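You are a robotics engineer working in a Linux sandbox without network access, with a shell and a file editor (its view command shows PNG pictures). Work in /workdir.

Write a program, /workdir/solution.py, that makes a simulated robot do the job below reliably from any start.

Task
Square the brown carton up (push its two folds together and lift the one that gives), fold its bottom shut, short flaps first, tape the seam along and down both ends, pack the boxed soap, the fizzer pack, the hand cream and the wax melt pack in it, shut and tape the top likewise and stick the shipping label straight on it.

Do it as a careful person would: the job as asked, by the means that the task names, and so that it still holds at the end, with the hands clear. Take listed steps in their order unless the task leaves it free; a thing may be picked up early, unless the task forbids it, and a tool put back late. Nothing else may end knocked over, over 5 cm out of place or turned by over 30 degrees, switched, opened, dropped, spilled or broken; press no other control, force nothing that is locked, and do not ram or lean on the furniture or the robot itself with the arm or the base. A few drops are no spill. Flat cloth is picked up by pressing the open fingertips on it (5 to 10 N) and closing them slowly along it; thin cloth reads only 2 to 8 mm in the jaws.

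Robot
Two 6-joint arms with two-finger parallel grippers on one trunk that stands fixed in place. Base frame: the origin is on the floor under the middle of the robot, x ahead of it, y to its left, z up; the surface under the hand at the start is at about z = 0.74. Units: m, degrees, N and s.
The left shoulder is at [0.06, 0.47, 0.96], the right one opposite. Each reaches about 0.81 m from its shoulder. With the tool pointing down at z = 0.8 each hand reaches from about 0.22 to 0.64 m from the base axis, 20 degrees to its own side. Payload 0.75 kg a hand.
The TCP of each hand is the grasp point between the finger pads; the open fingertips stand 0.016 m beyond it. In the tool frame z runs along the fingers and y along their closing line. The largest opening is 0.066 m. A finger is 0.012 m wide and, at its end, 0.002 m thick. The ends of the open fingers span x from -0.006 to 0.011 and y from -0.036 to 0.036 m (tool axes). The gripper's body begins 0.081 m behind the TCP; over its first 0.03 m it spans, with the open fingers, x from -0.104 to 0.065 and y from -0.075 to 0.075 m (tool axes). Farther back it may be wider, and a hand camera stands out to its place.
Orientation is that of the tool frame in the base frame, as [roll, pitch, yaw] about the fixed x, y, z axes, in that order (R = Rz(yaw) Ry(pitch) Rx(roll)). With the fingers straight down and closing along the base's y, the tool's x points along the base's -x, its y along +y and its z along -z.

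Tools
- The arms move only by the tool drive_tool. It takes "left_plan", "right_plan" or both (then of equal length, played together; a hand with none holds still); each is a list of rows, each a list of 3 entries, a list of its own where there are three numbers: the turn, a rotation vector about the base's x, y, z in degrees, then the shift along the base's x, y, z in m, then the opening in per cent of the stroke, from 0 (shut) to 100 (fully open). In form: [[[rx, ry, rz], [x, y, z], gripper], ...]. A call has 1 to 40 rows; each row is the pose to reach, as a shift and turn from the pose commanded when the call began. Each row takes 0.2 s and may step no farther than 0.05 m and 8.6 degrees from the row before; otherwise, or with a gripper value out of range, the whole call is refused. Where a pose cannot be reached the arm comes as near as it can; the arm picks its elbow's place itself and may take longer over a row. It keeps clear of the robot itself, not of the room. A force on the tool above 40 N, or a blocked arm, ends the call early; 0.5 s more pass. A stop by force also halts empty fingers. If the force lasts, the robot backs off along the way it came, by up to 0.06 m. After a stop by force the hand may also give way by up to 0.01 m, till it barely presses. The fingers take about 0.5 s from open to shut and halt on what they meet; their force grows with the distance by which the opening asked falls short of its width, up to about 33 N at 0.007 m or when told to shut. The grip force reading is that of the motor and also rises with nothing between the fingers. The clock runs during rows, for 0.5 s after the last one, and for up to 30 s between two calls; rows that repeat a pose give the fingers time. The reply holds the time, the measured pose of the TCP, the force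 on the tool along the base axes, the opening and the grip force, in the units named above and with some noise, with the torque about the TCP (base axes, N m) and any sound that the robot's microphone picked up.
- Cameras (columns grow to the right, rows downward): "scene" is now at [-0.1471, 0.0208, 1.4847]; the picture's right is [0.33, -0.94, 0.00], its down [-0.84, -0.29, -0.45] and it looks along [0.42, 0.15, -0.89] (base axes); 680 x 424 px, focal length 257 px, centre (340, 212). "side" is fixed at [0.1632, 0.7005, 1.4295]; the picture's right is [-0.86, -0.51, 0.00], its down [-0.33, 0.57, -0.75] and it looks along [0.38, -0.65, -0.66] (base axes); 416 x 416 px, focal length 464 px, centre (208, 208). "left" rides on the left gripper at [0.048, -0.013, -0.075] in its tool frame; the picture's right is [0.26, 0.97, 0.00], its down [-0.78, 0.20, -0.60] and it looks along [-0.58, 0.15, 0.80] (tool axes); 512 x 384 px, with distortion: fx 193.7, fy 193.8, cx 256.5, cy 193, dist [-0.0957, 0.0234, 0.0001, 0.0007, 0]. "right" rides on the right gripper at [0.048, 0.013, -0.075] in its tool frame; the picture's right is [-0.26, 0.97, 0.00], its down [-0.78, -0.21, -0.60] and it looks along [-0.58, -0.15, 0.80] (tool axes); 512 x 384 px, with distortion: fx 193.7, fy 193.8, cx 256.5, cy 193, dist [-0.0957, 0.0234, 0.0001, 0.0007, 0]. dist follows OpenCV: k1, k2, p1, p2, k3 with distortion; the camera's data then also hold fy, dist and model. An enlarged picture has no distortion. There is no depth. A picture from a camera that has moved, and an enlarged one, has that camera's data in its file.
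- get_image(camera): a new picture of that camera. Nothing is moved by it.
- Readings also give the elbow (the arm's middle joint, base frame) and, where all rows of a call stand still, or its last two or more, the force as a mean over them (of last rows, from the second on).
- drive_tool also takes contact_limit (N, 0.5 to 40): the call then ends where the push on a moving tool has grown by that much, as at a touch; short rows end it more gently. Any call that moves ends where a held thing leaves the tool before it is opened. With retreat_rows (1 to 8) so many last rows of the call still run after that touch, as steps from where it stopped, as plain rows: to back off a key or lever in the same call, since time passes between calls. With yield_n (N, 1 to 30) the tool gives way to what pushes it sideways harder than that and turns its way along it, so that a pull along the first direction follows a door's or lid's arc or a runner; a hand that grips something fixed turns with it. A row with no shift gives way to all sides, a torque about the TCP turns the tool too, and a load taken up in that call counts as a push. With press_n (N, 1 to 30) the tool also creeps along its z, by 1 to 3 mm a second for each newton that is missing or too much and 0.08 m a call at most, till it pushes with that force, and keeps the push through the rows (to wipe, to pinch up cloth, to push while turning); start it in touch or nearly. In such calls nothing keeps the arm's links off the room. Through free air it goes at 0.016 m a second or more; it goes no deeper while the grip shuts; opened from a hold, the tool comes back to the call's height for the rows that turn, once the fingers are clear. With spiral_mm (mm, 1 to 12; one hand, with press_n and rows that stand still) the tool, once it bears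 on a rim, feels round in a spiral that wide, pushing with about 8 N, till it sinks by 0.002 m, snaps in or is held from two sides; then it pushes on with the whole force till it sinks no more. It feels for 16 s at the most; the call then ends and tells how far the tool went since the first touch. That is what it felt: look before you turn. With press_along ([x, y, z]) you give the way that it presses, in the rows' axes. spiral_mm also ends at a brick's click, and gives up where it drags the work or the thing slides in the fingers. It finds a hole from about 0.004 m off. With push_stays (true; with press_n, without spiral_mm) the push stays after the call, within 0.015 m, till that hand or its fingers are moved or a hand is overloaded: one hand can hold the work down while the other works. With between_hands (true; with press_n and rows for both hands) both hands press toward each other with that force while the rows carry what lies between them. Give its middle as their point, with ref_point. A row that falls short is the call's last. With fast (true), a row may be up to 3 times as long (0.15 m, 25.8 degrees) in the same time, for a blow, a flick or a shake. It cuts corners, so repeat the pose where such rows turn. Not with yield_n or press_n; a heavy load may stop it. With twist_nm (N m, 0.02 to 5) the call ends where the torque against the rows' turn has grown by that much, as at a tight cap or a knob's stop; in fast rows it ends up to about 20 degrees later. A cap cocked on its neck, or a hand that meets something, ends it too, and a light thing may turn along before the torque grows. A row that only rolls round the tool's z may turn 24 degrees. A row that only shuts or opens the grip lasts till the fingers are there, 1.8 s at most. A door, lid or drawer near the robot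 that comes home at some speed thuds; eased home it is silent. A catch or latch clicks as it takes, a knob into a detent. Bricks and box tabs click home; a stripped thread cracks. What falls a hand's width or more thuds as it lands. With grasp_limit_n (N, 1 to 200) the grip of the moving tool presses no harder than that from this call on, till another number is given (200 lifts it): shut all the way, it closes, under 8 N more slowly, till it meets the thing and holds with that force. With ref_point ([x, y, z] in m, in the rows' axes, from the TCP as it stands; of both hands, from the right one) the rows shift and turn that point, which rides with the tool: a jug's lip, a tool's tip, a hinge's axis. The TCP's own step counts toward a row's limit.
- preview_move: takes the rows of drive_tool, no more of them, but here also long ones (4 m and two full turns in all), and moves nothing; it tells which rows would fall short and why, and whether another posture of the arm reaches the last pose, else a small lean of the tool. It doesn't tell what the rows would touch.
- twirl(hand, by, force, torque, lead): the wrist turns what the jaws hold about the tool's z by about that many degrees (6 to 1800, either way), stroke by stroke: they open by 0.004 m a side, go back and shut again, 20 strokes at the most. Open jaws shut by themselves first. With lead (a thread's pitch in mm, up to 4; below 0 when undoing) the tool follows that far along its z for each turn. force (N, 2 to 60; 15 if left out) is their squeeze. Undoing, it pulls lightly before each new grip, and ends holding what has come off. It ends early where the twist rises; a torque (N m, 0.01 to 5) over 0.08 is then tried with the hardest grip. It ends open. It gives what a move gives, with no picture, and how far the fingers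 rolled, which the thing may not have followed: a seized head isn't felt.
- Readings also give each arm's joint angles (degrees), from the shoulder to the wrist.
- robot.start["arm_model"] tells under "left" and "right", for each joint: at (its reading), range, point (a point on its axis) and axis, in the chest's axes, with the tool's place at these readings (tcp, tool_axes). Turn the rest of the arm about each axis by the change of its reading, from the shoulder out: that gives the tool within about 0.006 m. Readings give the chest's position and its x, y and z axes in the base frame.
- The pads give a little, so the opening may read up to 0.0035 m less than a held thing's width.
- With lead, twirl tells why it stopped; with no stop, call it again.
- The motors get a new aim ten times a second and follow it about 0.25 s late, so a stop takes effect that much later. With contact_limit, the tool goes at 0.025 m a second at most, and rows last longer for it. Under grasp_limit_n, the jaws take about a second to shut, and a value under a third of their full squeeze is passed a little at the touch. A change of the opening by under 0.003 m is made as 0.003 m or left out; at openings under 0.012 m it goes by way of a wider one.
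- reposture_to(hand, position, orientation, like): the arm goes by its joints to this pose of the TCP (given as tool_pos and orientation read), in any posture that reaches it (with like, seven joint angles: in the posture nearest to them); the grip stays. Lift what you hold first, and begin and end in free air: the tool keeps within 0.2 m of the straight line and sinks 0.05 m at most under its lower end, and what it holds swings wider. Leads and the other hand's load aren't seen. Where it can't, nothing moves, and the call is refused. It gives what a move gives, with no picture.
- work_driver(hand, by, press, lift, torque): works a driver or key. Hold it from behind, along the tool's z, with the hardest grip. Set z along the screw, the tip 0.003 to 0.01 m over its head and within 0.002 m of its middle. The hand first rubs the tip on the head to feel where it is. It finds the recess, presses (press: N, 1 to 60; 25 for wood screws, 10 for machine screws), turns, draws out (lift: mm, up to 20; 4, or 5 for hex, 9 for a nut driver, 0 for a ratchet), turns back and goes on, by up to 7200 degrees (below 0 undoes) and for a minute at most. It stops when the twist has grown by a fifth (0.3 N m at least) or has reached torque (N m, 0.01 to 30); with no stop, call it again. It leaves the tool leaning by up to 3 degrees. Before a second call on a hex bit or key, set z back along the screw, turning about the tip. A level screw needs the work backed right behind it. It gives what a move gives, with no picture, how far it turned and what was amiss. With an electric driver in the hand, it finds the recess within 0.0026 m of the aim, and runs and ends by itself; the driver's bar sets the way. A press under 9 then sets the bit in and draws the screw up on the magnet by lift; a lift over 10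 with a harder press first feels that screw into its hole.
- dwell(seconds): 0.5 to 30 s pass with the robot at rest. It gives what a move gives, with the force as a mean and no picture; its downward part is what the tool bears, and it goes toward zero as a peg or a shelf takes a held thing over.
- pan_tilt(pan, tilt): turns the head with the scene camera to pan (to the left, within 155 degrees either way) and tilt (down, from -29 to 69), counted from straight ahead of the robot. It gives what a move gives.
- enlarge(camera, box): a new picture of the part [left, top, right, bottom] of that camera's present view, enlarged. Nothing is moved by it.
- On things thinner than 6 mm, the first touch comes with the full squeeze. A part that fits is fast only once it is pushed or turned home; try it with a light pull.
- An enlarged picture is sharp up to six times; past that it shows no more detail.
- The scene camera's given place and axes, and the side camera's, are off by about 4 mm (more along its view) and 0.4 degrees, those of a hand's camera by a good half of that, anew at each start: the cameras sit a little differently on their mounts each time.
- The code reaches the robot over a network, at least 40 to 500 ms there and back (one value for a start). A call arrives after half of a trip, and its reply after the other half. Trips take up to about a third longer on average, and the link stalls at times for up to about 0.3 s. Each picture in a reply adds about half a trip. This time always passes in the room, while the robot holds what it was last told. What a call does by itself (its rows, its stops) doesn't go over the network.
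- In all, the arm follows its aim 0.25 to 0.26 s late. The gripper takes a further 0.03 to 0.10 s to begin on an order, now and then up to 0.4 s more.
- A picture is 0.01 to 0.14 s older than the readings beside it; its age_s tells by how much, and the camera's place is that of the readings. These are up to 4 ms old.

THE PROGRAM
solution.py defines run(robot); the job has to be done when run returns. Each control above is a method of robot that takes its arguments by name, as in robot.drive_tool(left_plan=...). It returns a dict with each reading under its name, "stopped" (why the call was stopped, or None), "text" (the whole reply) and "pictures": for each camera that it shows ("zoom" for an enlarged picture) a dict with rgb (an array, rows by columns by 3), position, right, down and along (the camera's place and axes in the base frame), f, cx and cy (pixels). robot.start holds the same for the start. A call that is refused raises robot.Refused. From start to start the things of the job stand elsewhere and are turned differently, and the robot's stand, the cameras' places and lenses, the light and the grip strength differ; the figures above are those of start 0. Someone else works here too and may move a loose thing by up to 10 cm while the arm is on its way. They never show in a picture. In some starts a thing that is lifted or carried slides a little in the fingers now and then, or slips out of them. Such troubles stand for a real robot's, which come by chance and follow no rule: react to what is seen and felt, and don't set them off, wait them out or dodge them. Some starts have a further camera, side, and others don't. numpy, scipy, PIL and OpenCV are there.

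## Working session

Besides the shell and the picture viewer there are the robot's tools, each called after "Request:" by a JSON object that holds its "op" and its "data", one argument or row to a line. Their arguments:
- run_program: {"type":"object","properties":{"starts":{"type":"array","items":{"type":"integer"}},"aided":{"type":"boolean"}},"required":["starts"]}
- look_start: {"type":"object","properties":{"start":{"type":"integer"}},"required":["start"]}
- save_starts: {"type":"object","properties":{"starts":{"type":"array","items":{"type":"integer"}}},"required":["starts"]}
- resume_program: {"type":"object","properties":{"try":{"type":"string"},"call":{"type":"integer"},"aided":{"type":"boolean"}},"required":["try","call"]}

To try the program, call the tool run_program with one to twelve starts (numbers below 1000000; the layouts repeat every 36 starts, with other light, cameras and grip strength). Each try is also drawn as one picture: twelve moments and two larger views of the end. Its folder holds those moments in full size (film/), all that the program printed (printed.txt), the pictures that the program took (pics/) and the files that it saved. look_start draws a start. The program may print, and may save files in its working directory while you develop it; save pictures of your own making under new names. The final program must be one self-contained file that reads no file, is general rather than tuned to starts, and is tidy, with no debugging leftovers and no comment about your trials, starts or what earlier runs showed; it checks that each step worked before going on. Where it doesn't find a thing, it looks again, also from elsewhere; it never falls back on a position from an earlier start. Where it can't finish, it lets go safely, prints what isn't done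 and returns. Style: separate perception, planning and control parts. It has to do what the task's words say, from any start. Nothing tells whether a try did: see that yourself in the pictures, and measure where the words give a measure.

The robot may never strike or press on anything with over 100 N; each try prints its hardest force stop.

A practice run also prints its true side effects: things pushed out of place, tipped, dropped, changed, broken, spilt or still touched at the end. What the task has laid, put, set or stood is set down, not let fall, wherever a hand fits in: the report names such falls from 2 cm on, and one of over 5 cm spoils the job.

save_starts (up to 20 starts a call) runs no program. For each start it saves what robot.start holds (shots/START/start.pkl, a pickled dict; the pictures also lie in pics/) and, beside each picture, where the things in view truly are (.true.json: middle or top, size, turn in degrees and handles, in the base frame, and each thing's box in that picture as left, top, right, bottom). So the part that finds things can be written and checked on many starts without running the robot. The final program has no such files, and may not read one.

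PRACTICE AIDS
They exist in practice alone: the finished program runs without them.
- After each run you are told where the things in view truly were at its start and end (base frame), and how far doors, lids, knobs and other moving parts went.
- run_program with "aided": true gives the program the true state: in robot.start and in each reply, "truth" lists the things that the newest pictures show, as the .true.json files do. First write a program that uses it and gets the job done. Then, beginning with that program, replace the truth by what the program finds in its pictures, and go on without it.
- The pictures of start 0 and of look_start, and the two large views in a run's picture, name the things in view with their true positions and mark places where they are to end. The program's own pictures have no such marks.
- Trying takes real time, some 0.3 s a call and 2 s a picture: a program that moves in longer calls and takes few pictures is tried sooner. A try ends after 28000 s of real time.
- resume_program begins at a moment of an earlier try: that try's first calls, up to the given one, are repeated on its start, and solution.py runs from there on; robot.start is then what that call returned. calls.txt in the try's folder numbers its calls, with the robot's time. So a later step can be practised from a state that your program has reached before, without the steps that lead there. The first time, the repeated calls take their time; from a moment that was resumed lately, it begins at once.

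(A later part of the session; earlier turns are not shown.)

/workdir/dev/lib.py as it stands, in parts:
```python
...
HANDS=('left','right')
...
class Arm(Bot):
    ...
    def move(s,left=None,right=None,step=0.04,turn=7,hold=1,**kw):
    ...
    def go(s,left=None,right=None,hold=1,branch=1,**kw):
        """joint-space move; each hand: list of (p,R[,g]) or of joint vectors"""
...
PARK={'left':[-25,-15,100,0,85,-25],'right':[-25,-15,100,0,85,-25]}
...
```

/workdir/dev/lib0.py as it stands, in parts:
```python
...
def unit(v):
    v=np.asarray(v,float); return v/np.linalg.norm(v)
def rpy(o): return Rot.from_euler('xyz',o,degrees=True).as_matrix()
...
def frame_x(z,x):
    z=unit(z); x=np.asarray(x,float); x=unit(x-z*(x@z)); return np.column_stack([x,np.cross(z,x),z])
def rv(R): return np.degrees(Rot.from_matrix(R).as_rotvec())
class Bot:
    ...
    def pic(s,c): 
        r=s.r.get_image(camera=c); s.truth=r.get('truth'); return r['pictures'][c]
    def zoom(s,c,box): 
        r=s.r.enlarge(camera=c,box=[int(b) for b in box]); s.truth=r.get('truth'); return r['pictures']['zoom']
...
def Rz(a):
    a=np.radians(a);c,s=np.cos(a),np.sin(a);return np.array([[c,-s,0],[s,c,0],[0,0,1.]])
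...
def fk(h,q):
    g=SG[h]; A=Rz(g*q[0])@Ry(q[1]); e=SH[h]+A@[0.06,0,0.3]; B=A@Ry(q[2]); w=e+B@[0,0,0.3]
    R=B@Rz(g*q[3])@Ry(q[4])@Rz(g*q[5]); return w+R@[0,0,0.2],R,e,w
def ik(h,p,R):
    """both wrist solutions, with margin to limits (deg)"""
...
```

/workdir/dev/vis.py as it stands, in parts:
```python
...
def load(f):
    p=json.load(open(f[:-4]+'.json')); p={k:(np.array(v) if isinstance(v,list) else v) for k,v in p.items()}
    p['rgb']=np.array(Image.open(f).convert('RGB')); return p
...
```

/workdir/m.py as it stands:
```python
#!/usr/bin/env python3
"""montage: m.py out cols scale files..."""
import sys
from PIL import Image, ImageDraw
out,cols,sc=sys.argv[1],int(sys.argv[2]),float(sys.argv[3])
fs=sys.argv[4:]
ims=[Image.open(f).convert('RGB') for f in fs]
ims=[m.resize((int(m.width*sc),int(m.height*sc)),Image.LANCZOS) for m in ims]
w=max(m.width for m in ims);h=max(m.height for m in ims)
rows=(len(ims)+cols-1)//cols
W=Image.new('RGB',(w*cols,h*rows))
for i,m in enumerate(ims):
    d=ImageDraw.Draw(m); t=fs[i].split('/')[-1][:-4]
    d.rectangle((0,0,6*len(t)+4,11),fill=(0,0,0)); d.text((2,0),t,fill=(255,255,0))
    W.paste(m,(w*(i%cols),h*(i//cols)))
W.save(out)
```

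View /tmp/a.png

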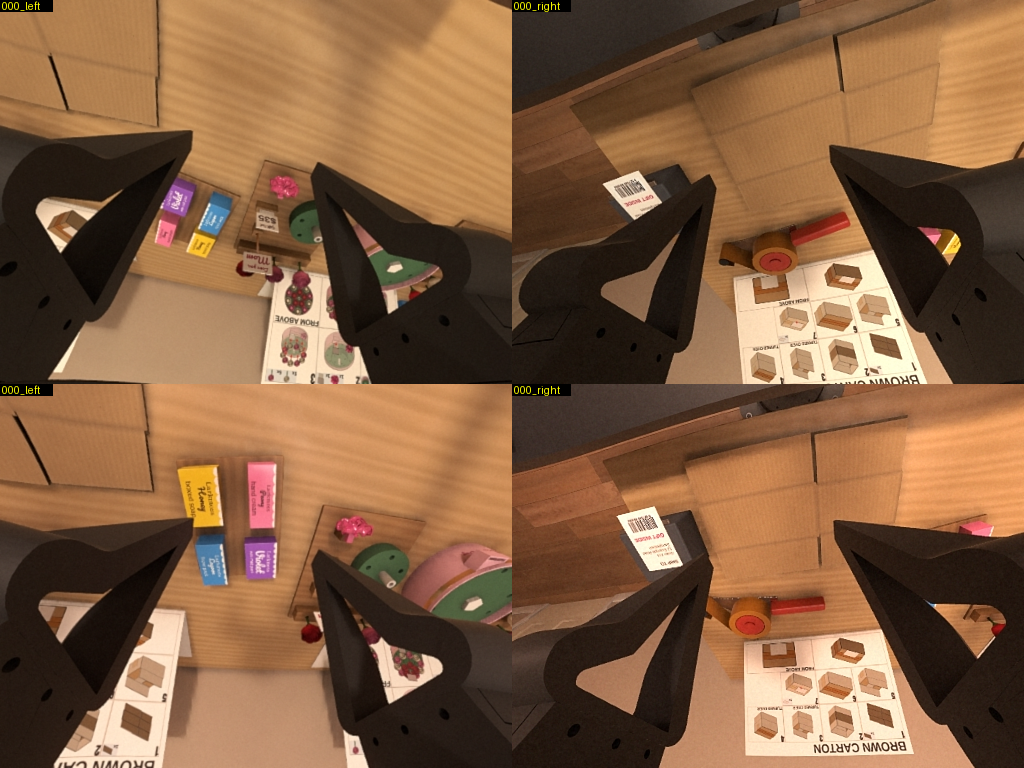

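```bash
cd /workdir; cat > solution.py <<'E'
import sys,os
sys.path.insert(0,'/workdir/dev')
from lib import *
def run(robot):
    b=Arm(robot); rng=np.random.default_rng(1); log=[]
    def rec(h,pic=None):
        r={k:v for k,v in b.last.items() if k not in('pictures','truth','text')}
        log.append((h,b.cmd[h],r,pic))
    b.go(left=[PARK['left']],right=[PARK['right']])
    robot.pan_tilt(pan=5,tilt=48)
    sc=[b.pic('scene')]
    for u in(150,280,410):
        for v in (70,160): sc.append(b.zoom('scene',[u,v,u+160,v+100]))
    for h in HANDS:
        sg=1 if h=='left' else -1; n=0
        while n<16:
            p=np.array([rng.uniform(.28,.48),sg*rng.uniform(-.05,.3),rng.uniform(.88,1.0)])
            az=rng.uniform(-100,20)*sg; t=rng.uniform(0,75)
            z=Rz(az)@np.array([np.sin(np.radians(t)),0,-np.cos(np.radians(t))])
            R=frame_x(z,-Z-0.6*X)@Rz(rng.choice([0,0,90,-90,180])+rng.uniform(-25,25))
            c=ik(h,p,R)
            if not c or c[0][1]<8 or c[0][0][4]<18 or abs(c[0][0][3])>100: continue
            al=R@np.array([-.58,.15*sg,.8])
            if al[2]>-.35 or al[0]<0.1: continue
            b.go(**{h:[(p,R,100)]},hold=2); rec(h,b.pic(h)); n+=1
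            for k in range(3):
                d=rng.normal(size=3)*[0.003,0.008,0.02][k]; d[2]=np.clip(d[2],-.02,.02)
                if ik(h,b.cmd[h][0]+d,R): b.move(**{h:[(b.cmd[h][0]+d,R)]},hold=1); rec(h)
        b.go(**{h:[PARK[h]]})
    pickle.dump((log,sc),open('log.pkl','wb'))
E
```

```text
(no output)
```

Request:
{"op": "run_program", "data": {
  "starts": [2]
}}

```text
start 2: the program ran to its end; ended at 217 s after 170 calls; force stops 0; side effects: none; picture: runs/016_start2/film.png
truly, at the start (base frame, m): brown carton middle [0.343, 0.183, 0.742], turned -87.0 degrees; boxed soap middle [0.705, 0.406, 0.763], turned 171.0 degrees; brown carton inside top [0.298, 0.18, 0.818], turned -87.0 degrees; fizzer pack middle [0.603, 0.423, 0.767], turned 171.0 degrees; hand cream middle [0.69, 0.325, 0.764], turned 171.0 degrees; wax melt pack middle [0.587, 0.344, 0.761], turned 171.0 degrees; shipping label middle [0.366, -0.224, 0.815], turned -88.0 degrees; pink rosette middle [0.488, 0.524, 0.786], turned -90.0 degrees; brown carton back bottom flap middle [0.262, 0.028, 0.751], turned to 0.0 degrees (shut 90.0, open 0.0); brown carton back wall middle [0.351, 0.033, 0.751], turned to 178.0 degrees (shut 90.0, open 0.0); hat box price card middle [0.562, 0.52, 0.783], turned -90.0 degrees; brown carton back top flap middle [0.44, 0.038, 0.751], turned to 0.0 degrees (shut 90.0, open 0.0); brown carton front bottom flap middle [0.254, 0.178, 0.742], turned to 0.0 degrees (shut 90.0, open 0.0); brown carton left bottom flap middle [0.256, 0.213, 0.748], turned to 0.0 degrees (shut 90.0, open 0.0); greeting card pick middle [0.628, 0.522, 0.805], turned -90.0 degrees; brown carton left wall middle [0.341, 0.218, 0.748], turned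 to 2.0 degrees (shut 90.0, open 0.0)
truly, at the end (base frame, m): brown carton middle [0.343, 0.183, 0.742], turned -87.0 degrees; boxed soap middle [0.705, 0.406, 0.763], turned 171.0 degrees; brown carton inside top [0.298, 0.18, 0.818], turned -87.0 degrees; fizzer pack middle [0.603, 0.423, 0.767], turned 171.0 degrees; hand cream middle [0.69, 0.325, 0.764], turned 171.0 degrees; wax melt pack middle [0.587, 0.344, 0.761], turned 171.0 degrees; shipping label middle [0.366, -0.224, 0.815], turned -88.0 degrees; pink rosette middle [0.488, 0.524, 0.786], turned -90.0 degrees; hat box price card middle [0.562, 0.52, 0.783], turned -90.0 degrees; greeting card pick middle [0.628, 0.522, 0.805], turned -90.0 degrees; green foam riser middle [0.568, 0.627, 0.777], turned -90.0 degrees; trimmings board middle [0.598, 0.585, 0.759], turned -90.0 degrees
truly, parts that move: brown carton back bottom flap turns from 90 (shut) to 0 (open) degrees: 0 at the start, 0 to 0 on the way, 0 at the end; brown carton back wall turns from 90 (shut) to 0 (open) degrees: 178 at the start, 178 to 178 on the way, 178 at the end; brown carton back top flap turns from 90 (shut) to 0 (open) degrees: 0 at the start, 0 to 0 on the way, 0 at the end; brown carton front bottom flap turns from 90 (shut) to 0 (open) degrees: 0 at the start, 0 to 0 on the way, 0 at the end; brown carton left bottom flap turns from 90 (shut) to 0 (open) degrees: 0 at the start, 0 to 0 on the way, 0 at the end; brown carton left wall turns from 90 (shut) to 0 (open) degrees: 2 at the start, 2 to 2 on the way, 2 at the end; brown carton front top flap turns from 90 (shut) to 0 (open) degrees: 0 at the start, 0 to 0 on the way, 0 at the end; brown carton left top flap turns from 90 (shut) to 0 (open) degrees: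 0 at the start, 0 to 0 on the way, 0 at the end
```

```bash
cd /workdir; cat > dev/an1.py <<'E'
from lib import *
log,sc=pickle.load(open('../runs/016_start2/log.pkl','rb'))
def jac(h,q):
    p,R,_,_=fk(h,q); J=np.zeros((6,6))
    for i in range(6):
        d=np.zeros(6); d[i]=1e-3; p2,R2,_,_=fk(h,q+d); J[:3,i]=(p2-p)/np.radians(1e-3); J[3:,i]=rv(R2@R.T)/1e-3
    return J
if __name__=='__main__':
  for H in HANDS:
    prev=None; E=[];D=[];T=[]
    for h,cmd,r,pic in log:
        if h!=H: continue
        q=np.delete(r[h+'_joint angles'],2); qc=min(ik(h,*cmd),key=lambda t:abs(t[0]-q).sum())[0]
        qm=min(ik(h,np.array(r[h+'_tool_pos']),rpy(r[h+'_orientation'])),key=lambda t:abs(t[0]-q).sum())[0]
        tau=jac(h,q).T@np.r_[r[h+'_force'],r[h+'_wrist_torque']]
        if prev is not None:
            E.append(q-qc); D.append(qc-prev); T.append(tau)
            if H=='left' and len(E)<25: print((qc-prev).round(1),(q-qc).round(2),tau.round(2),(qm-q).round(1))
        prev=qc
    E,D,T=map(np.array,(E,D,T))
    for j in range(6):
        up=D[:,j]>2; dn=D[:,j]<-2
        k=np.polyfit(E[:,j],T[:,j],1)
        print(H,j,'up %.2f+-%.2f dn %.2f+-%.2f'%(E[up,j].mean(),E[up,j].std(),E[dn,j].mean(),E[dn,j].std()),'tau/deg',k.round(3),'res',np.std(T[:,j]-np.polyval(k,E[:,j])).round(3))
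E
cd dev; python3 an1.py
```

```text
[ 0.2 -0.1 -0.3  0.5  0.3 -0.5] [-0.75 -0.3   0.25  0.35 -0.85 -0.81] [ 0.16 -0.66 -0.84 -0.2  -0.17 -0.02] [-0.  -0.1  0.1  0.  -0.1  0. ]
[ 0.1  1.1 -0.2 -1.1 -0.4  1.5] [-0.79 -0.64  0.46  0.26 -0.77 -0.99] [-0.38 -0.54 -0.47 -0.16  0.17 -0.01] [ 0.1 -0.1  0.1 -0.   0.   0. ]
[ 0.7  0.4  0.9 -1.4 -0.1  2.3] [-0.81 -0.6   0.1   0.23 -0.84 -1.07] [ 0.18 -0.8  -0.62 -0.16  0.01 -0.03] [ 0.  -0.1  0.2 -0.1 -0.   0.2]
[ -6.    1.  -26.8  44.4   0.7 101. ] [ 0.38  0.77 -0.44 -0.79  1.83  0.2 ] [ 0.14  0.38  1.52  0.13  0.79 -0.02] [ 0.  -0.1  0.2 -0.1  0.1  0.1]
[ 0.  -0.6  0.3  0.1  0.3 -0.1] [ 0.24  1.35 -0.77 -0.76  1.68  0.28] [ 0.43  0.32  0.47  0.13  0.13 -0.  ] [ 0.1 -0.1  0.2 -0.  -0.   0.1]
[ 0.2  0.9 -2.5  0.4  1.6 -0.5] [ 0.03  0.73 -0.33 -0.8   1.77  0.66] [-0.27  0.29  1.79  0.08  1.03  0.02] [ 0.1 -0.1  0.1 -0.   0.1  0.1]
[-0.2 -2.4  7.6 -2.1 -5.   2.4] [ 0.26  2.01 -1.4  -0.55  1.98  0.03] [ 0.42  0.25 -1.45 -0.06 -0.89 -0.05] [ 0.1 -0.1  0.1 -0.1  0.1  0.2]
[ -24.3   -4.3   -3.9   15.2   25.8 -115.1] [ 0.17  1.47  0.6  -0.08 -0.6   0.4 ] [ 0.15  0.66 -0.17  0.11 -0.32  0.05] [-0.  -0.1  0.1 -0.1 -0.  -0. ]
[ 0.8 -0.5  0.2 -0.3  0.4  0.9] [-0.33  1.41  0.38 -0.   -0.67 -0.38] [-0.17  0.9  -0.17 -0.08 -0.52 -0.03] [-0.  -0.1  0.2  0.  -0.1  0. ]
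[ 0.2  1.4 -1.9 -0.1  0.5  0.2] [-0.44  0.16  0.85 -0.05 -0.5  -0.37] [-0.56  0.31  1.74 -0.18  1.07 -0.07] [ 0.  -0.1  0.1  0.  -0.1  0. ]
[-1.8 -0.1 -3.3  0.7  3.2 -2.2] [-0.07  0.37  1.11 -0.2  -0.74  0.16] [0.19 0.75 1.59 0.15 0.76 0.05] [ 0.  -0.2  0.1  0.   0.  -0. ]
[ 30.1  40.5 -51.1   1.9  21.   46.7] [ 0.11 -1.    3.6  -0.68 -1.71 -0.28] [ 0.04  0.8   2.02 -0.    1.82 -0.01] [-0.  -0.2  0.2 -0.  -0.1  0. ]
[ 0.3 -1.2  2.7 -0.  -1.5  0.4] [-0.22  0.12  1.32 -0.63 -0.85 -0.25] [-0.23 -1.3  -1.57 -0.12 -0.99 -0.06] [-0.  -0.2  0.2 -0.  -0.1  0. ]
[-0.6  1.8 -4.5  0.1  2.7 -0.6] [ 0.34 -0.12  1.65 -0.71 -0.62  0.38] [0.51 0.7  2.14 0.25 2.12 0.05] [-0.  -0.1  0.2 -0.  -0.   0. ]
[-2.5  2.5 -1.4  0.3 -1.1 -2.5] [ 0.01  0.09  1.38 -0.75 -0.4   0.34] [-0.25  1.54  2.53 -0.04  2.18  0.04] [ 0.  -0.1  0.2  0.  -0.1  0.1]
[-16.6  -7.3  13.1  16.5 -10.1  30.8] [ 0.27  2.68 -1.79 -1.42  1.36  0.49] [-1.07  0.61 -0.95 -0.38 -1.38 -0.08] [ 0.  -0.   0.1 -0.1  0.1  0.1]
[-0.2  0.6 -1.1 -0.   0.6 -0. ] [ 0.45  2.18 -0.76 -1.41  1.21  0.52] [ 0.24  0.95  0.99 -0.09  0.54 -0.01] [ 0.  -0.2  0.2 -0.1 -0.   0.1]
[ 0.1 -1.9  5.1  0.2 -3.1 -0.8] [ 0.35  2.64 -1.42 -1.46  1.11  1.12] [ 0.06 -0.72 -2.48  0.23 -2.1   0.05] [ 0.  -0.2  0.2 -0.1 -0.   0.1]
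[-3.3 -1.6  6.8  1.2 -4.1 -4.9] [-0.01  2.4  -1.2  -1.47  1.01  1.15] [-0.8  -0.58 -2.38 -0.05 -1.94  0.01] [ 0.  -0.2  0.2 -0.1  0.   0.1]
[ -8.  -38.7  44.5 -15.7  -0.5 -41.9] [ 0.35  1.35 -0.57 -0.4   0.12  0.53] [-0.13 -0.44 -1.81 -0.04 -1.05  0.01] [ 0.1 -0.2  0.1 -0.1  0.   0.2]
[ 0.  -0.1 -0.2 -0.   0.3  0. ] [ 0.32  1.34 -0.29 -0.4  -0.06  0.49] [ 0.23  0.22 -0.89  0.23 -0.75  0.08] [-0.  -0.2  0.2 -0.  -0.1  0.1]
[ 0.5 -0.5  0.  -0.1  0.5  0.5] [-0.18  1.19 -0.32 -0.34 -0.07 -0.04] [-0.1   0.11 -1.41 -0.02 -1.06  0.01] [ 0.  -0.2  0.1 -0.1 -0.1  0.1]
[ 2.5  2.3 -6.3 -0.3  4.   2.7] [-0.01  0.12  0.65 -0.45 -0.13 -0.22] [ 0.02  0.31  1.51  0.04  0.84 -0.02] [-0.  -0.1  0.1  0.  -0.   0.1]
[  9.8  -5.6  27.1 -11.1 -27.4 -80.2] [-0.89  0.8  -0.41  1.23  0.11 -1.62] [ 0.11  0.15 -1.45  0.04 -0.91  0.05] [-0.  -0.1  0.1  0.   0.  -0. ]
left 0 up -0.44+-0.47 dn 0.20+-0.20 tau/deg [ 0.301 -0.032] res 0.305
left 1 up -0.08+-0.65 dn 1.30+-0.50 tau/deg [0.006 0.072] res 0.587
left 2 up -0.40+-0.98 dn 0.83+-1.16 tau/deg [ 0.642 -0.059] res 1.331
left 3 up -0.42+-0.70 dn -0.11+-0.77 tau/deg [0.019 0.009] res 0.15
left 4 up -0.36+-1.07 dn 0.36+-0.89 tau/deg [-0.155  0.04 ] res 1.032
left 5 up -0.34+-0.76 dn -0.03+-0.89 tau/deg [ 0.008 -0.008] res 0.044
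right 0 up -0.43+-0.49 dn -0.24+-0.32 tau/deg [-0.032 -0.09 ] res 0.359
right 1 up -0.88+-0.60 dn 0.19+-0.64 tau/deg [0.135 0.298] res 0.52
right 2 up -0.80+-0.98 dn 0.46+-1.26 tau/deg [0.503 0.218] res 1.05
right 3 up 1.06+-0.74 dn 2.28+-2.82 tau/deg [-0.009  0.015] res 0.153
right 4 up 1.22+-1.34 dn 1.89+-1.29 tau/deg [-0.144  0.195] res 0.785
right 5 up -1.83+-2.22 dn -1.29+-2.50 tau/deg [ 0.003 -0.012] res 0.041
```

```bash
cd /workdir/dev; cat > an2.py <<'E'
from an1 import *
from scipy.optimize import least_squares
s0=pickle.load(open('../shots/2/start.pkl','rb'))
for H in HANDS:
    L=[(cmd,np.delete(r[H+'_joint angles'],2),r) for h,cmd,r,pic in log if h==H]
    print(H,s0[H+'_tool_pos'],s0[H+'_orientation'],s0[H+'_joint angles'])
    def errs(x):
        E=[];Q=[]
        for cmd,q,r in L:
            qc=min(ik(H,cmd[0]+x[:3],cmd[1]@Rot.from_rotvec(np.radians(x[3:6])).as_matrix()),key=lambda t:abs(t[0]-q).sum())[0]
            E.append(q-qc);Q.append(qc)
        return np.array(E),np.array(Q)
    def grav(q):
        p,R,e,w=fk(H,q); J=jac(H,q); 
        # lever arms (horizontal) of tool, about each joint
        Jc=J[:3]+np.cross(J[3:].T,R@[-0.01,0,-0.10]).T
        return Jc[2]
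    G=np.array([grav(q) for _,q,_ in L])
    def res(x):
        E,Q=errs(x); return (E-G*x[6:12]).ravel()
    f=least_squares(res,np.zeros(12),loss='soft_l1',f_scale=.5); print(f.x.round(4))
    E,Q=errs(f.x); E=E-G*f.x[6:12]; D=np.diff(Q,axis=0); E=E[1:]
    for j in range(6):
        up=D[:,j]>2; dn=D[:,j]<-2
        print(H,j,'up %.2f+-%.2f dn %.2f+-%.2f'%(E[up,j].mean(),E[up,j].std(),E[dn,j].mean(),E[dn,j].std()))
    if H=='left':
        for d,e in list(zip(D,E))[:16]: print(d.round(1),e.round(2))
E
python3 an2.py
```

```text
left [0.3647, 0.4476, 0.9769] [180.0, -1.1, -180.0] [4.2, -7.0, 0.0, 114.1, 0.0, 74.0, 4.1]
[   0.0019    0.0017    0.006    -0.0659   -0.997     0.1628 -164.731    -2.818    -0.6955  -13.1268    3.5318  -36.1393]
left 0 up -0.09+-0.19 dn 0.32+-0.23
left 1 up -0.52+-0.41 dn 0.88+-0.13
left 2 up -0.47+-0.36 dn 0.51+-0.63
left 3 up -0.13+-0.31 dn -0.04+-0.28
left 4 up -0.22+-0.39 dn 0.13+-0.12
left 5 up -0.17+-0.24 dn 0.46+-0.36
[ 0.2 -0.1 -0.3  0.5  0.3 -0.5] [-0.1  -0.21 -0.49 -0.12  0.15  0.44]
[ 0.1  1.1 -0.2 -1.2 -0.4  1.6] [-0.14 -0.55 -0.31 -0.13  0.23  0.18]
[ 0.7  0.3  0.9 -1.5 -0.1  2.4] [-0.16 -0.49 -0.69 -0.06  0.14  0.02]
[ -5.3   2.1 -28.4  43.7   3.5 102.2] [ 0.3  -0.44  0.39 -0.29  0.18 -0.36]
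[ 0.  -0.6  0.3  0.1  0.3 -0.1] [ 0.17  0.14  0.07 -0.26  0.03 -0.28]
[ 0.2  1.  -2.6  0.4  1.6 -0.5] [-0.04 -0.53  0.55 -0.31  0.12  0.12]
[-0.2 -2.5  7.7 -2.  -5.   2.4] [ 0.18  0.91 -0.64 -0.08  0.31 -0.53]
[ -24.6   -4.7   -3.    15.8   23.7 -115.7] [ 0.4   0.88  0.43  0.04 -0.2   0.72]
[ 0.8 -0.5  0.2 -0.3  0.4  0.9] [-0.11  0.82  0.22  0.12 -0.28 -0.07]
[ 0.2  1.4 -1.9 -0.1  0.5  0.2] [-0.22 -0.45  0.67  0.08 -0.09 -0.07]
[-1.8 -0.1 -3.3  0.8  3.2 -2.3] [ 0.16 -0.3   0.99 -0.11 -0.34  0.5 ]
[ 30.4  40.2 -50.5   1.2  21.1  47.1] [ 0.05 -1.8   2.85  0.06 -1.5  -0.29]
[ 0.3 -1.2  2.6 -0.1 -1.4  0.4] [-0.27 -0.7   0.61  0.11 -0.67 -0.28]
[-0.6  1.8 -4.5  0.1  2.6 -0.7] [ 0.28 -0.93  0.89  0.02 -0.4   0.39]
[-2.5  2.4 -1.2  0.4 -1.3 -2.4] [-0.03 -0.63  0.39 -0.03 -0.03  0.34]
[-16.5  -6.3  11.   16.2  -8.5  31.3] [ 0.18  1.05 -0.72 -0.09  0.18 -0.12]
right [0.2855, 0.0233, 0.9903] [-178.8, -0.6, -179.5] [65.4, 44.5, 0.0, 34.4, 0.1, 102.5, 64.9]
[  0.0011   0.0003   0.0134  -1.4287  -0.6266  -0.0777 -47.9551  -2.2277  -1.6756  -5.9578  -3.6416  13.1002]
right 0 up -0.11+-0.17 dn 0.25+-0.12
right 1 up -0.72+-0.26 dn 0.63+-0.30
right 2 up -0.38+-0.26 dn 0.53+-0.47
right 3 up -0.11+-0.20 dn 0.03+-0.20
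right 4 up -0.10+-0.13 dn 0.12+-0.23
right 5 up -0.16+-0.20 dn 0.29+-0.32
```

```bash
cd /workdir/dev; cat > an3.py <<'E'
from an1 import *
import cv2,time
pics=[('scene',p,None) for p in sc[1:]]+[(h,p,r) for h,c,r,p in log if p is not None]
for _,p,_ in pics:
    for k in('position','right','down','along'): p[k]=np.array(p[k],float)
sift=cv2.SIFT_create(contrastThreshold=0.02)
F=[]
t=time.time()
for h,p,r in pics:
    g=cv2.cvtColor(p['rgb'],cv2.COLOR_RGB2GRAY); m=None
    if h!='scene':
        dark=cv2.morphologyEx((p['rgb'].max(2)<70).astype(np.uint8),cv2.MORPH_OPEN,np.ones((7,7)))
        m=1-cv2.dilate(dark,np.ones((11,11)))
    k,d=sift.detectAndCompute(g,m); uv=np.array([x.pt for x in k])+0.25
    d=np.sqrt(d/d.sum(1,keepdims=True)); F.append((uv,d,ray(p,uv)))
print([len(f[0]) for f in F],time.time()-t)
M=[]
for i in range(len(pics)):
    for j in range(max(i+1,6),len(pics)):
        S=F[i][1]@F[j][1].T; D=np.sqrt(np.maximum(2-2*S,0)); a=D.argmin(1); s=np.sort(D,1)
        ok=(s[:,0]<0.75*s[:,1])&(D.argmin(0)[a]==np.arange(len(a)))
        I=np.where(ok)[0]; J=a[ok]
        if len(I)<10: continue
        def nrm(p,r): return np.c_[r@p['right'],r@p['down']]/(r@p['along'])[:,None]
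        E,inl=cv2.findEssentialMat(nrm(pics[i][1],F[i][2][I]),nrm(pics[j][1],F[j][2][J]),np.eye(3),cv2.RANSAC,0.999,1/194)
        if inl is None or inl.sum()<10: continue
        k=inl.ravel()>0; M.append((i,j,I[k],J[k]))
print(len(M),sum(len(m[2]) for m in M)); cnt=np.zeros(len(pics),int); cs=cnt.copy()
for i,j,I,J in M:
    cnt[i]+=len(I);cnt[j]+=len(I)
    if i<6: cs[j]+=len(I)
print(cnt,cs)
pickle.dump((pics,F,M),open('/tmp/m.pkl','wb'))
E
python3 an3.py; cd ..; python3 m.py /tmp/a.png 4 0.6 $(ls runs/016_start2/pics/*_left.png | sed -n 2,9p) $(ls runs/016_start2/pics/*_right.png | sed -n 2,5p)
```

```text
[565, 553, 432, 120, 23, 187, 400, 481, 634, 552, 262, 471, 345, 424, 374, 510, 478, 242, 396, 413, 494, 388, 471, 466, 355, 536, 384, 537, 454, 336, 371, 323, 413, 479, 390, 520, 257, 305] 2.3697474002838135
333 11967
[  44   66 1089   11    0   95  495  609 1237 1319   91  345  136  104  920  901  679  403 1151 1173 1533  188 1387  520  619 1139 1247  926  526  181  352  836  964  773  562  989  117  207] [  0   0   0   0   0   0  20  40 101  56   0  75   0   0  45  56  33  27  62  69  84   0  98  10  37  69  79  42  12  19   0  46  61  61  22  71   0  10]
```

View /tmp/a.png

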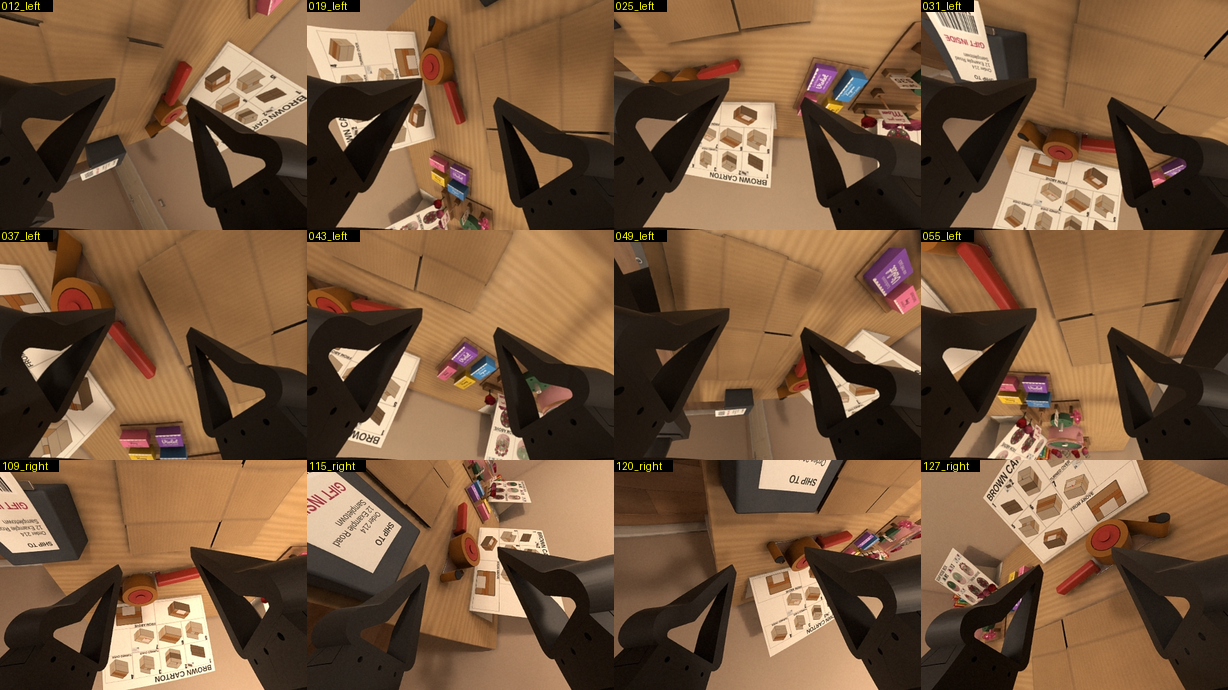

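```bash
cd /workdir
cd dev; cat > an4.py <<'E'
from an1 import *
import scipy.sparse as sp, scipy.sparse.linalg as sl
pics,F,M=pickle.load(open('/tmp/m.pkl','rb'))
par={}
def find(a):
    while par.setdefault(a,a)!=a: a=par[a]
    return a
def key(i,a): return (i,)+tuple(np.round(F[i][0][a],1))
idx={}
for i,j,I,J in M:
    for a,b in zip(I,J):
        ka,kb=key(i,a),key(j,b); idx[ka]=a; idx[kb]=b; par[find(ka)]=find(kb)
tr={}
for k in list(par): tr.setdefault(find(k),[]).append(k)
tr=[t for t in tr.values() if len({k[0] for k in t})==len(t) and len(t)>=3]
print(len(tr),'tracks')
C0=np.array([p['position'] for _,p,_ in pics]); R0=np.array([np.column_stack([p['right'],p['down'],p['along']]) for _,p,_ in pics])
ci=[];pi=[];dl=[];P=[]
for t in tr:
    A=np.zeros((3,3));b=np.zeros(3)
    for k in t:
        d=unit(F[k[0]][2][idx[k]]); Q=np.eye(3)-np.outer(d,d); A+=Q;b+=Q@C0[k[0]]
    if np.linalg.eigvalsh(A)[0]<0.02: continue
    x=np.linalg.solve(A,b)
    if max(np.degrees(np.arccos(unit(x-C0[k[0]])@unit(F[k[0]][2][idx[k]]))) for k in t)>9: continue
    for k in t: ci.append(k[0]);pi.append(len(P));dl.append(unit(F[k[0]][2][idx[k]]))
    P.append(x)
ci,pi,dl,P=map(np.array,(ci,pi,dl,P)); print(len(P),len(ci))
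grp=np.array([0 if h=='scene' else i-5 for i,(h,_,_) in enumerate(pics)]); G=grp.max()+1
dC=np.zeros((G,3)); dR=np.tile(np.eye(3),(G,1,1))
def skew(v): 
    K=np.zeros(v.shape[:-1]+(3,3)); K[...,0,1]=-v[...,2];K[...,0,2]=v[...,1];K[...,1,2]=-v[...,0]; return K-np.swapaxes(K,-1,-2)
for it in range(40):
    g=grp[ci]; d=np.einsum('nij,nj->ni',dR[g],dl); v=P[pi]-C0[ci]-dC[g]; L=np.linalg.norm(v,axis=1); u=v/L[:,None]
    r=u-d; e=np.linalg.norm(r,axis=1); s=max(0.003,0.05*0.7**it); w=1/np.sqrt(1+(e/s)**2)/0.002
    Jp=(np.eye(3)-u[:,:,None]*u[:,None,:])/L[:,None,None]; n=len(ci)
    blocks=np.concatenate([-Jp,skew(d),Jp],2)*w[:,None,None]
    cols=np.concatenate([g[:,None]*6+np.arange(6),G*6+pi[:,None]*3+np.arange(3)],1)
    Jm=sp.csr_matrix((blocks.ravel(),(np.repeat(np.arange(3*n),9),np.repeat(cols,3,0).ravel())),shape=(3*n,G*6+3*len(P)))
    pw=np.tile(np.r_[[1/0.01]*3,[1/0.06]*3],G); pw[:3]=1/0.0003; pw[3:6]=1/0.0005; pw=np.r_[pw,np.full(3*len(P),1.)]
    x0=np.r_[np.c_[dC,Rot.from_matrix(dR).as_rotvec()].ravel(),np.zeros(3*len(P))]
    dx=sl.spsolve((Jm.T@Jm+sp.diags(pw**2)).tocsc(),-(Jm.T@(r*w[:,None]).ravel()+pw**2*x0))
    c=dx[:G*6].reshape(G,6); dC+=c[:,:3]; dR=Rot.from_rotvec(c[:,3:]).as_matrix()@dR; P+=dx[G*6:].reshape(-1,3)
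print('median px',np.median(e)*194,(e<0.006).mean())
out=[]
for i,(h,p,rr) in enumerate(pics):
    if h=='scene': continue
    g=grp[i]; n=((ci==i)&(e<0.006)).sum(); tcp=np.array(rr[h+'_tool_pos']); dt=C0[i]+dC[g]+dR[g]@(tcp-C0[i])-tcp
    q=np.delete(rr[h+'_joint angles'],2); dq=np.degrees(np.linalg.solve(jac(h,q),np.r_[dt,np.radians(rv(dR[g]))]))
    print(h[0],n,q.round(),(dt*1000).round(1),rv(dR[g]).round(1),dq.round(1)); out.append((h,n,q,dt,rv(dR[g]),rr))
pickle.dump((out,P),open('/tmp/ba.pkl','wb'))
E
time python3 an4.py
```

```text
534 tracks
406 2254
median px 0.2077798016227249 0.9290150842945873
l 52 [ 60.  13. 118. -59.  35.  20.] [-3.  -1.9 -1.1] [-2.9  1.   1.3] [-0.1 -0.4  0.7  0.2 -1.7  2.8]
l 66 [ 56.  17.  92. -18.  38. 126.] [0.1 1.3 5.5] [-3.5  0.5  1.3] [-0.6 -1.5  1.8  1.4 -2.9  1.3]
l 100 [31. 11. 94. -4. 58. 13.] [4.  0.9 5. ] [-2.9 -1.1  1.9] [-1.  -1.   0.9  1.8 -2.3  0.5]
l 101 [61. 50. 41. -2. 82. 58.] [ 4.6 -2.3  4.1] [-2.9  0.4  1.7] [-0.8 -1.4  2.   1.6 -2.9  1. ]
l 23 [42. 50. 45. 14. 75. 87.] [6.5 0.5 6.9] [-2.9 -0.   2.5] [-1.  -1.4  2.   2.1 -2.7  0.7]
l 49 [ 30.   7. 102.   1.  67.  39.] [ 4.4 -0.1  2.9] [-2.8 -1.2  2.3] [-1.2 -0.9  0.8  1.9 -2.3  0.5]
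l 19 [ 42.   2. 123.  -9.  44. -40.] [ 3.3 -3.3  4.5] [-2.8 -0.8  2.3] [-0.6 -0.9  0.3  1.4 -1.8  1.1]
l 24 [ 45.  37.  66.  -2.  78. 110.] [ 2.9 -0.2  4.3] [-3.  -0.3  2.1] [-1.  -1.5  1.8  2.  -2.6  0.8]
l 68 [ 42.  12. 120.  63.  23. -44.] [11.7  6.9  3.9] [-0.6 -0.6  4.1] [-0.9 -0.7  0.6  1.1 -2.4  1.2]
l 95 [ 46.  24.  89. -12.  62.  54.] [ 3.6 -0.2  2.5] [-3.2 -0.5  1.8] [-1.  -1.1  1.2  1.7 -2.7  0.6]
l 63 [ 71.  23.  87. -46.  47.  -1.] [-2.8 -7.5  1.4] [-2.5  1.1  1.3] [ 0.3  0.5 -1.2  0.8 -0.3  2.1]
l 30 [ 60.  54.  20.   3. 101.  25.] [ 4.2 -4.3  3.9] [-2.6  0.2  1.6] [-0.6 -1.3  1.9  1.4 -2.9  1.2]
l 68 [ 32.  -5. 120.   8.  54.  13.] [ 4.3 -2.   3.3] [-2.4 -1.2  2.8] [-0.6 -0.9  0.7  1.4 -2.3  1.3]
l 94 [57. 19. 88. -2. 65. 25.] [ 3.  -6.   4.5] [-2.6  0.2  2.4] [-0.4 -0.2 -0.3  1.4 -1.4  1.6]
l 105 [56. 19. 84. -6. 58. 53.] [ 3.1 -1.7  4.9] [-3.1  0.3  1.8] [-0.8 -0.9  0.9  1.6 -2.3  1. ]
l 20 [ 32.   4. 118.   0.  56. -46.] [ 4.5 -3.2  2.2] [-2.4 -1.6  2.5] [-0.6 -0.8  0.6  1.4 -2.4  1.1]
r 92 [54. 30. 72. -3. 67. 35.] [-2.2  1.1  2.6] [ 2.4  0.4 -1.2] [-0.3 -1.3  1.9  1.6 -2.2  0.6]
r 63 [  6.  24. 116.  88.  64. -32.] [ 7.8 -6.1  4.2] [-0.   0.6 -2.3] [-0.8 -0.6 -0.2  0.5 -0.9  1.6]
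r 61 [ 17.  12. 116.  42.  33. -44.] [ 5.5 -7.   3.8] [ 1.1 -0.6 -2.4] [-1.2 -0.5  0.5  1.7 -0.9 -0.4]
r 105 [ 64.  34.  85. -83.  53. -48.] [ 3.5 -4.5  1.5] [2.1 1.7 0.1] [-1.  -1.4  1.1  1.  -2.3  0.8]
r 76 [45. 27. 89.  8. 42.  9.] [ 1.  -1.3  2.6] [ 2.2 -0.1 -1.7] [-0.5 -1.   1.7  1.7 -2.4  0.2]
r 81 [ 53.   6. 115. -28.  30. -33.] [ 4.4 -4.9  1.4] [ 2.7  0.5 -1. ] [-1.7 -0.9  1.3  2.  -2.8 -0.7]
r 69 [ 34.  11.  99.   6.  67. -49.] [ 5.2 -3.8  2.6] [ 2.1 -0.6 -1.5] [-1.5 -0.8  0.8  1.6 -1.6 -0.7]
r 36 [ 40.  -5. 134. -44.  24. 154.] [1.5 8.4 2.5] [ 1.7 -0.3 -1.1] [ 1.   0.5 -0.9 -0.9 -0.   3.3]
r 42 [ 30.  -9. 126.   5.  52. -56.] [ 6.1 -3.9  1.4] [ 2.1 -1.  -1.7] [-2.  -0.6  0.7  1.8 -1.9 -1.2]
r 49 [ 76.  31.  72. -33.  72.  71.] [-5.8 -1.  -4.1] [ 2.2  1.4 -0.3] [-0.  -1.4  2.7  1.4 -2.7  1.7]
r 79 [ 35.  -4. 108.   5.  54.  11.] [0.2 0.1 4.3] [ 2.1 -0.2 -1.3] [-0.6 -0.9  0.6  1.5 -1.1  0.3]
r 64 [45. 40. 57. -5. 74. 42.] [-1.1  2.6  2. ] [ 2.4 -0.1 -0.9] [-0.3 -1.3  2.   1.6 -2.4  0.6]
r 45 [46. 38. 51. -3. 86. 56.] [-1.5  4.6  2.3] [ 2.4  0.  -0.7] [-0.1 -1.   1.3  1.6 -1.9  0.8]
r 71 [ 25.  11. 111.  57.  54. -47.] [ 5.7 -5.5  3. ] [ 0.9 -0.  -2.5] [-1.1 -0.7  0.9  1.5 -1.  -0.1]
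r 18 [ 33.   8. 116. -13.  41.  48.] [0.4 5.4 2.7] [ 0.4 -1.  -1.7] [ 1.1 -0.1 -0.3 -1.4 -0.1  3.8]
r 36 [ 33. -18. 126.   6.  52.  38.] [2.  2.4 1.1] [ 2.6 -0.3 -1.4] [-0.9 -0.5  0.7  2.3 -1.8 -0.4]
real	0m6.259s
user	0m5.604s
sys	0m0.486s
```

```bash
cd /workdir/dev; cat > an5.py <<'E'
from an1 import *
out,P=pickle.load(open('/tmp/ba.pkl','rb'))
out=[o for o in out if o[1]>=24]
def design(use):
    A=[];b=[];pr=None
    for h,n,q,dt,dr,rr in out:
        J=jac(h,q); p,R,_,_=fk(h,q); k=HANDS.index(h)
        Jm=np.radians(J)*np.array([1000]*3+[180/np.pi]*3)[:,None]   # per deg -> mm,deg
        g=(J[:3]+np.cross(J[3:].T,R@[-0.01,0,-0.10]).T)[2]
        def own(M): 
            o=np.zeros((6,2*M.shape[1])); o[:,k*M.shape[1]:(k+1)*M.shape[1]]=M; return o
        mount=np.zeros((6,6)); mount[:3,:3]=R; mount[3:,3:]=R
        for a in range(3): mount[:3,3+a]=np.cross(R[:,a],R@[-.048,0,.075])*17.45
        sim=np.zeros((6,7)); sim[:3,:3]=np.eye(3); c=p-[-.147,.02,1.48]; sim[3:,3:6]=np.eye(3)
        for a in range(3): sim[:3,3+a]=np.cross(np.eye(3)[a],c)*17.45
        sim[:3,6]=c*10
        B={'off':(own(Jm),[3]*12),'mount':(own(mount),([2]*3+[.25]*3)*2),'sim':(sim,[4,4,4,.4,.4,.4,2]),'grav':((Jm*g)[:,1:],[10]*5),
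           'gs':((Jm*np.tanh(g/0.005))[:,1:],[1]*5),'gain':(own(Jm*(q-[45,15,90,0,60,0])/50),[1]*12)}
        A.append(np.hstack([B[u][0] for u in use])); b.append(np.r_[dt*1000,dr]); pr=np.concatenate([B[u][1] for u in use]); sz=[B[u][0].shape[1] for u in use]
    A,b=np.array(A),np.array(b); w=np.array([1,1,1,7,7,7.])
    x=np.linalg.lstsq(np.vstack([(A*w[:,None]).reshape(-1,A.shape[2]),np.diag(1/pr)]),np.r_[(b*w).ravel(),0*pr],rcond=None)[0]
    r=b-A@x; print(use,'rms',r.std(0).round(2))
    for u,v in zip(use,np.split(x,np.cumsum(sz)[:-1])): print('   ',u,v.round(2))
    return r
design(['off','mount','sim']); design(['off','mount','sim','grav']); design(['off','mount','sim','gs']); r=design(['off','mount','sim','grav','gs']);design(['off','mount','sim','grav','gs','gain'])
E
python3 an5.py
```

```text
['off', 'mount', 'sim'] rms [0.73 1.09 0.86 0.23 0.17 0.13]
    off [-0.46 -0.37  0.12  1.61 -2.13  0.57 -0.74 -0.42  0.19  1.67 -1.35  0.86]
    mount [-2.71  1.42 -2.87 -0.15  0.29 -0.02  6.02  0.19 -2.07 -0.02 -0.02  0.  ]
    sim [-4.63 -3.68 -1.21 -0.16 -0.18  0.74  0.49]
['off', 'mount', 'sim', 'grav'] rms [0.76 1.07 0.84 0.23 0.16 0.12]
    off [-0.44 -0.58  0.29  1.6  -2.12  0.59 -0.72 -0.63  0.36  1.67 -1.35  0.88]
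    mount [-2.73  1.38 -2.93 -0.16  0.3  -0.02  6.01  0.18 -2.13 -0.02 -0.02  0.  ]
    sim [-4.2  -3.63 -1.43 -0.17 -0.18  0.74  0.47]
    grav [-0.33  0.37 -0.01  0.61  2.  ]
['off', 'mount', 'sim', 'gs'] rms [0.73 1.08 0.85 0.23 0.17 0.13]
    off [-0.46 -0.3   0.11  1.61 -2.12  0.58 -0.73 -0.35  0.18  1.68 -1.35  0.87]
    mount [-2.71  1.42 -2.82 -0.15  0.29 -0.02  6.    0.16 -2.06 -0.02 -0.03  0.  ]
    sim [-4.69 -3.65 -1.15 -0.17 -0.2   0.74  0.49]
    gs [ 0.07 -0.03 -0.01  0.02  0.03]
['off', 'mount', 'sim', 'grav', 'gs'] rms [0.76 1.08 0.84 0.23 0.16 0.13]
    off [-0.44 -0.47  0.23  1.6  -2.12  0.59 -0.72 -0.51  0.3   1.67 -1.35  0.89]
    mount [-2.75  1.38 -2.91 -0.15  0.29 -0.02  6.01  0.18 -2.13 -0.03 -0.02  0.  ]
    sim [-4.21 -3.65 -1.41 -0.17 -0.18  0.74  0.47]
    grav [-0.33  0.34  0.65  0.95 -0.66]
    gs [ 0.11 -0.06 -0.02 -0.01  0.04]
['off', 'mount', 'sim', 'grav', 'gs', 'gain'] rms [0.54 1.06 0.83 0.19 0.14 0.13]
    off [-0.39 -0.25  0.29  1.56 -2.13  0.66 -0.7  -0.4   0.69  1.59 -1.49  0.97]
    mount [-2.77  0.98 -2.86 -0.1   0.28 -0.02  5.6   0.25 -2.97 -0.02 -0.07  0.  ]
    sim [-6.19 -3.55  0.2  -0.09 -0.2   0.73  0.82]
    grav [ 0.07  0.91 -5.94  1.36 -0.09]
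    gs [ 0.07 -0.11 -0.06 -0.   -0.03]
    gain [-0.12 -0.18 -0.2   0.28  0.07 -0.02 -0.18 -0.52 -0.66  0.27 -0.53 -0.13]
```

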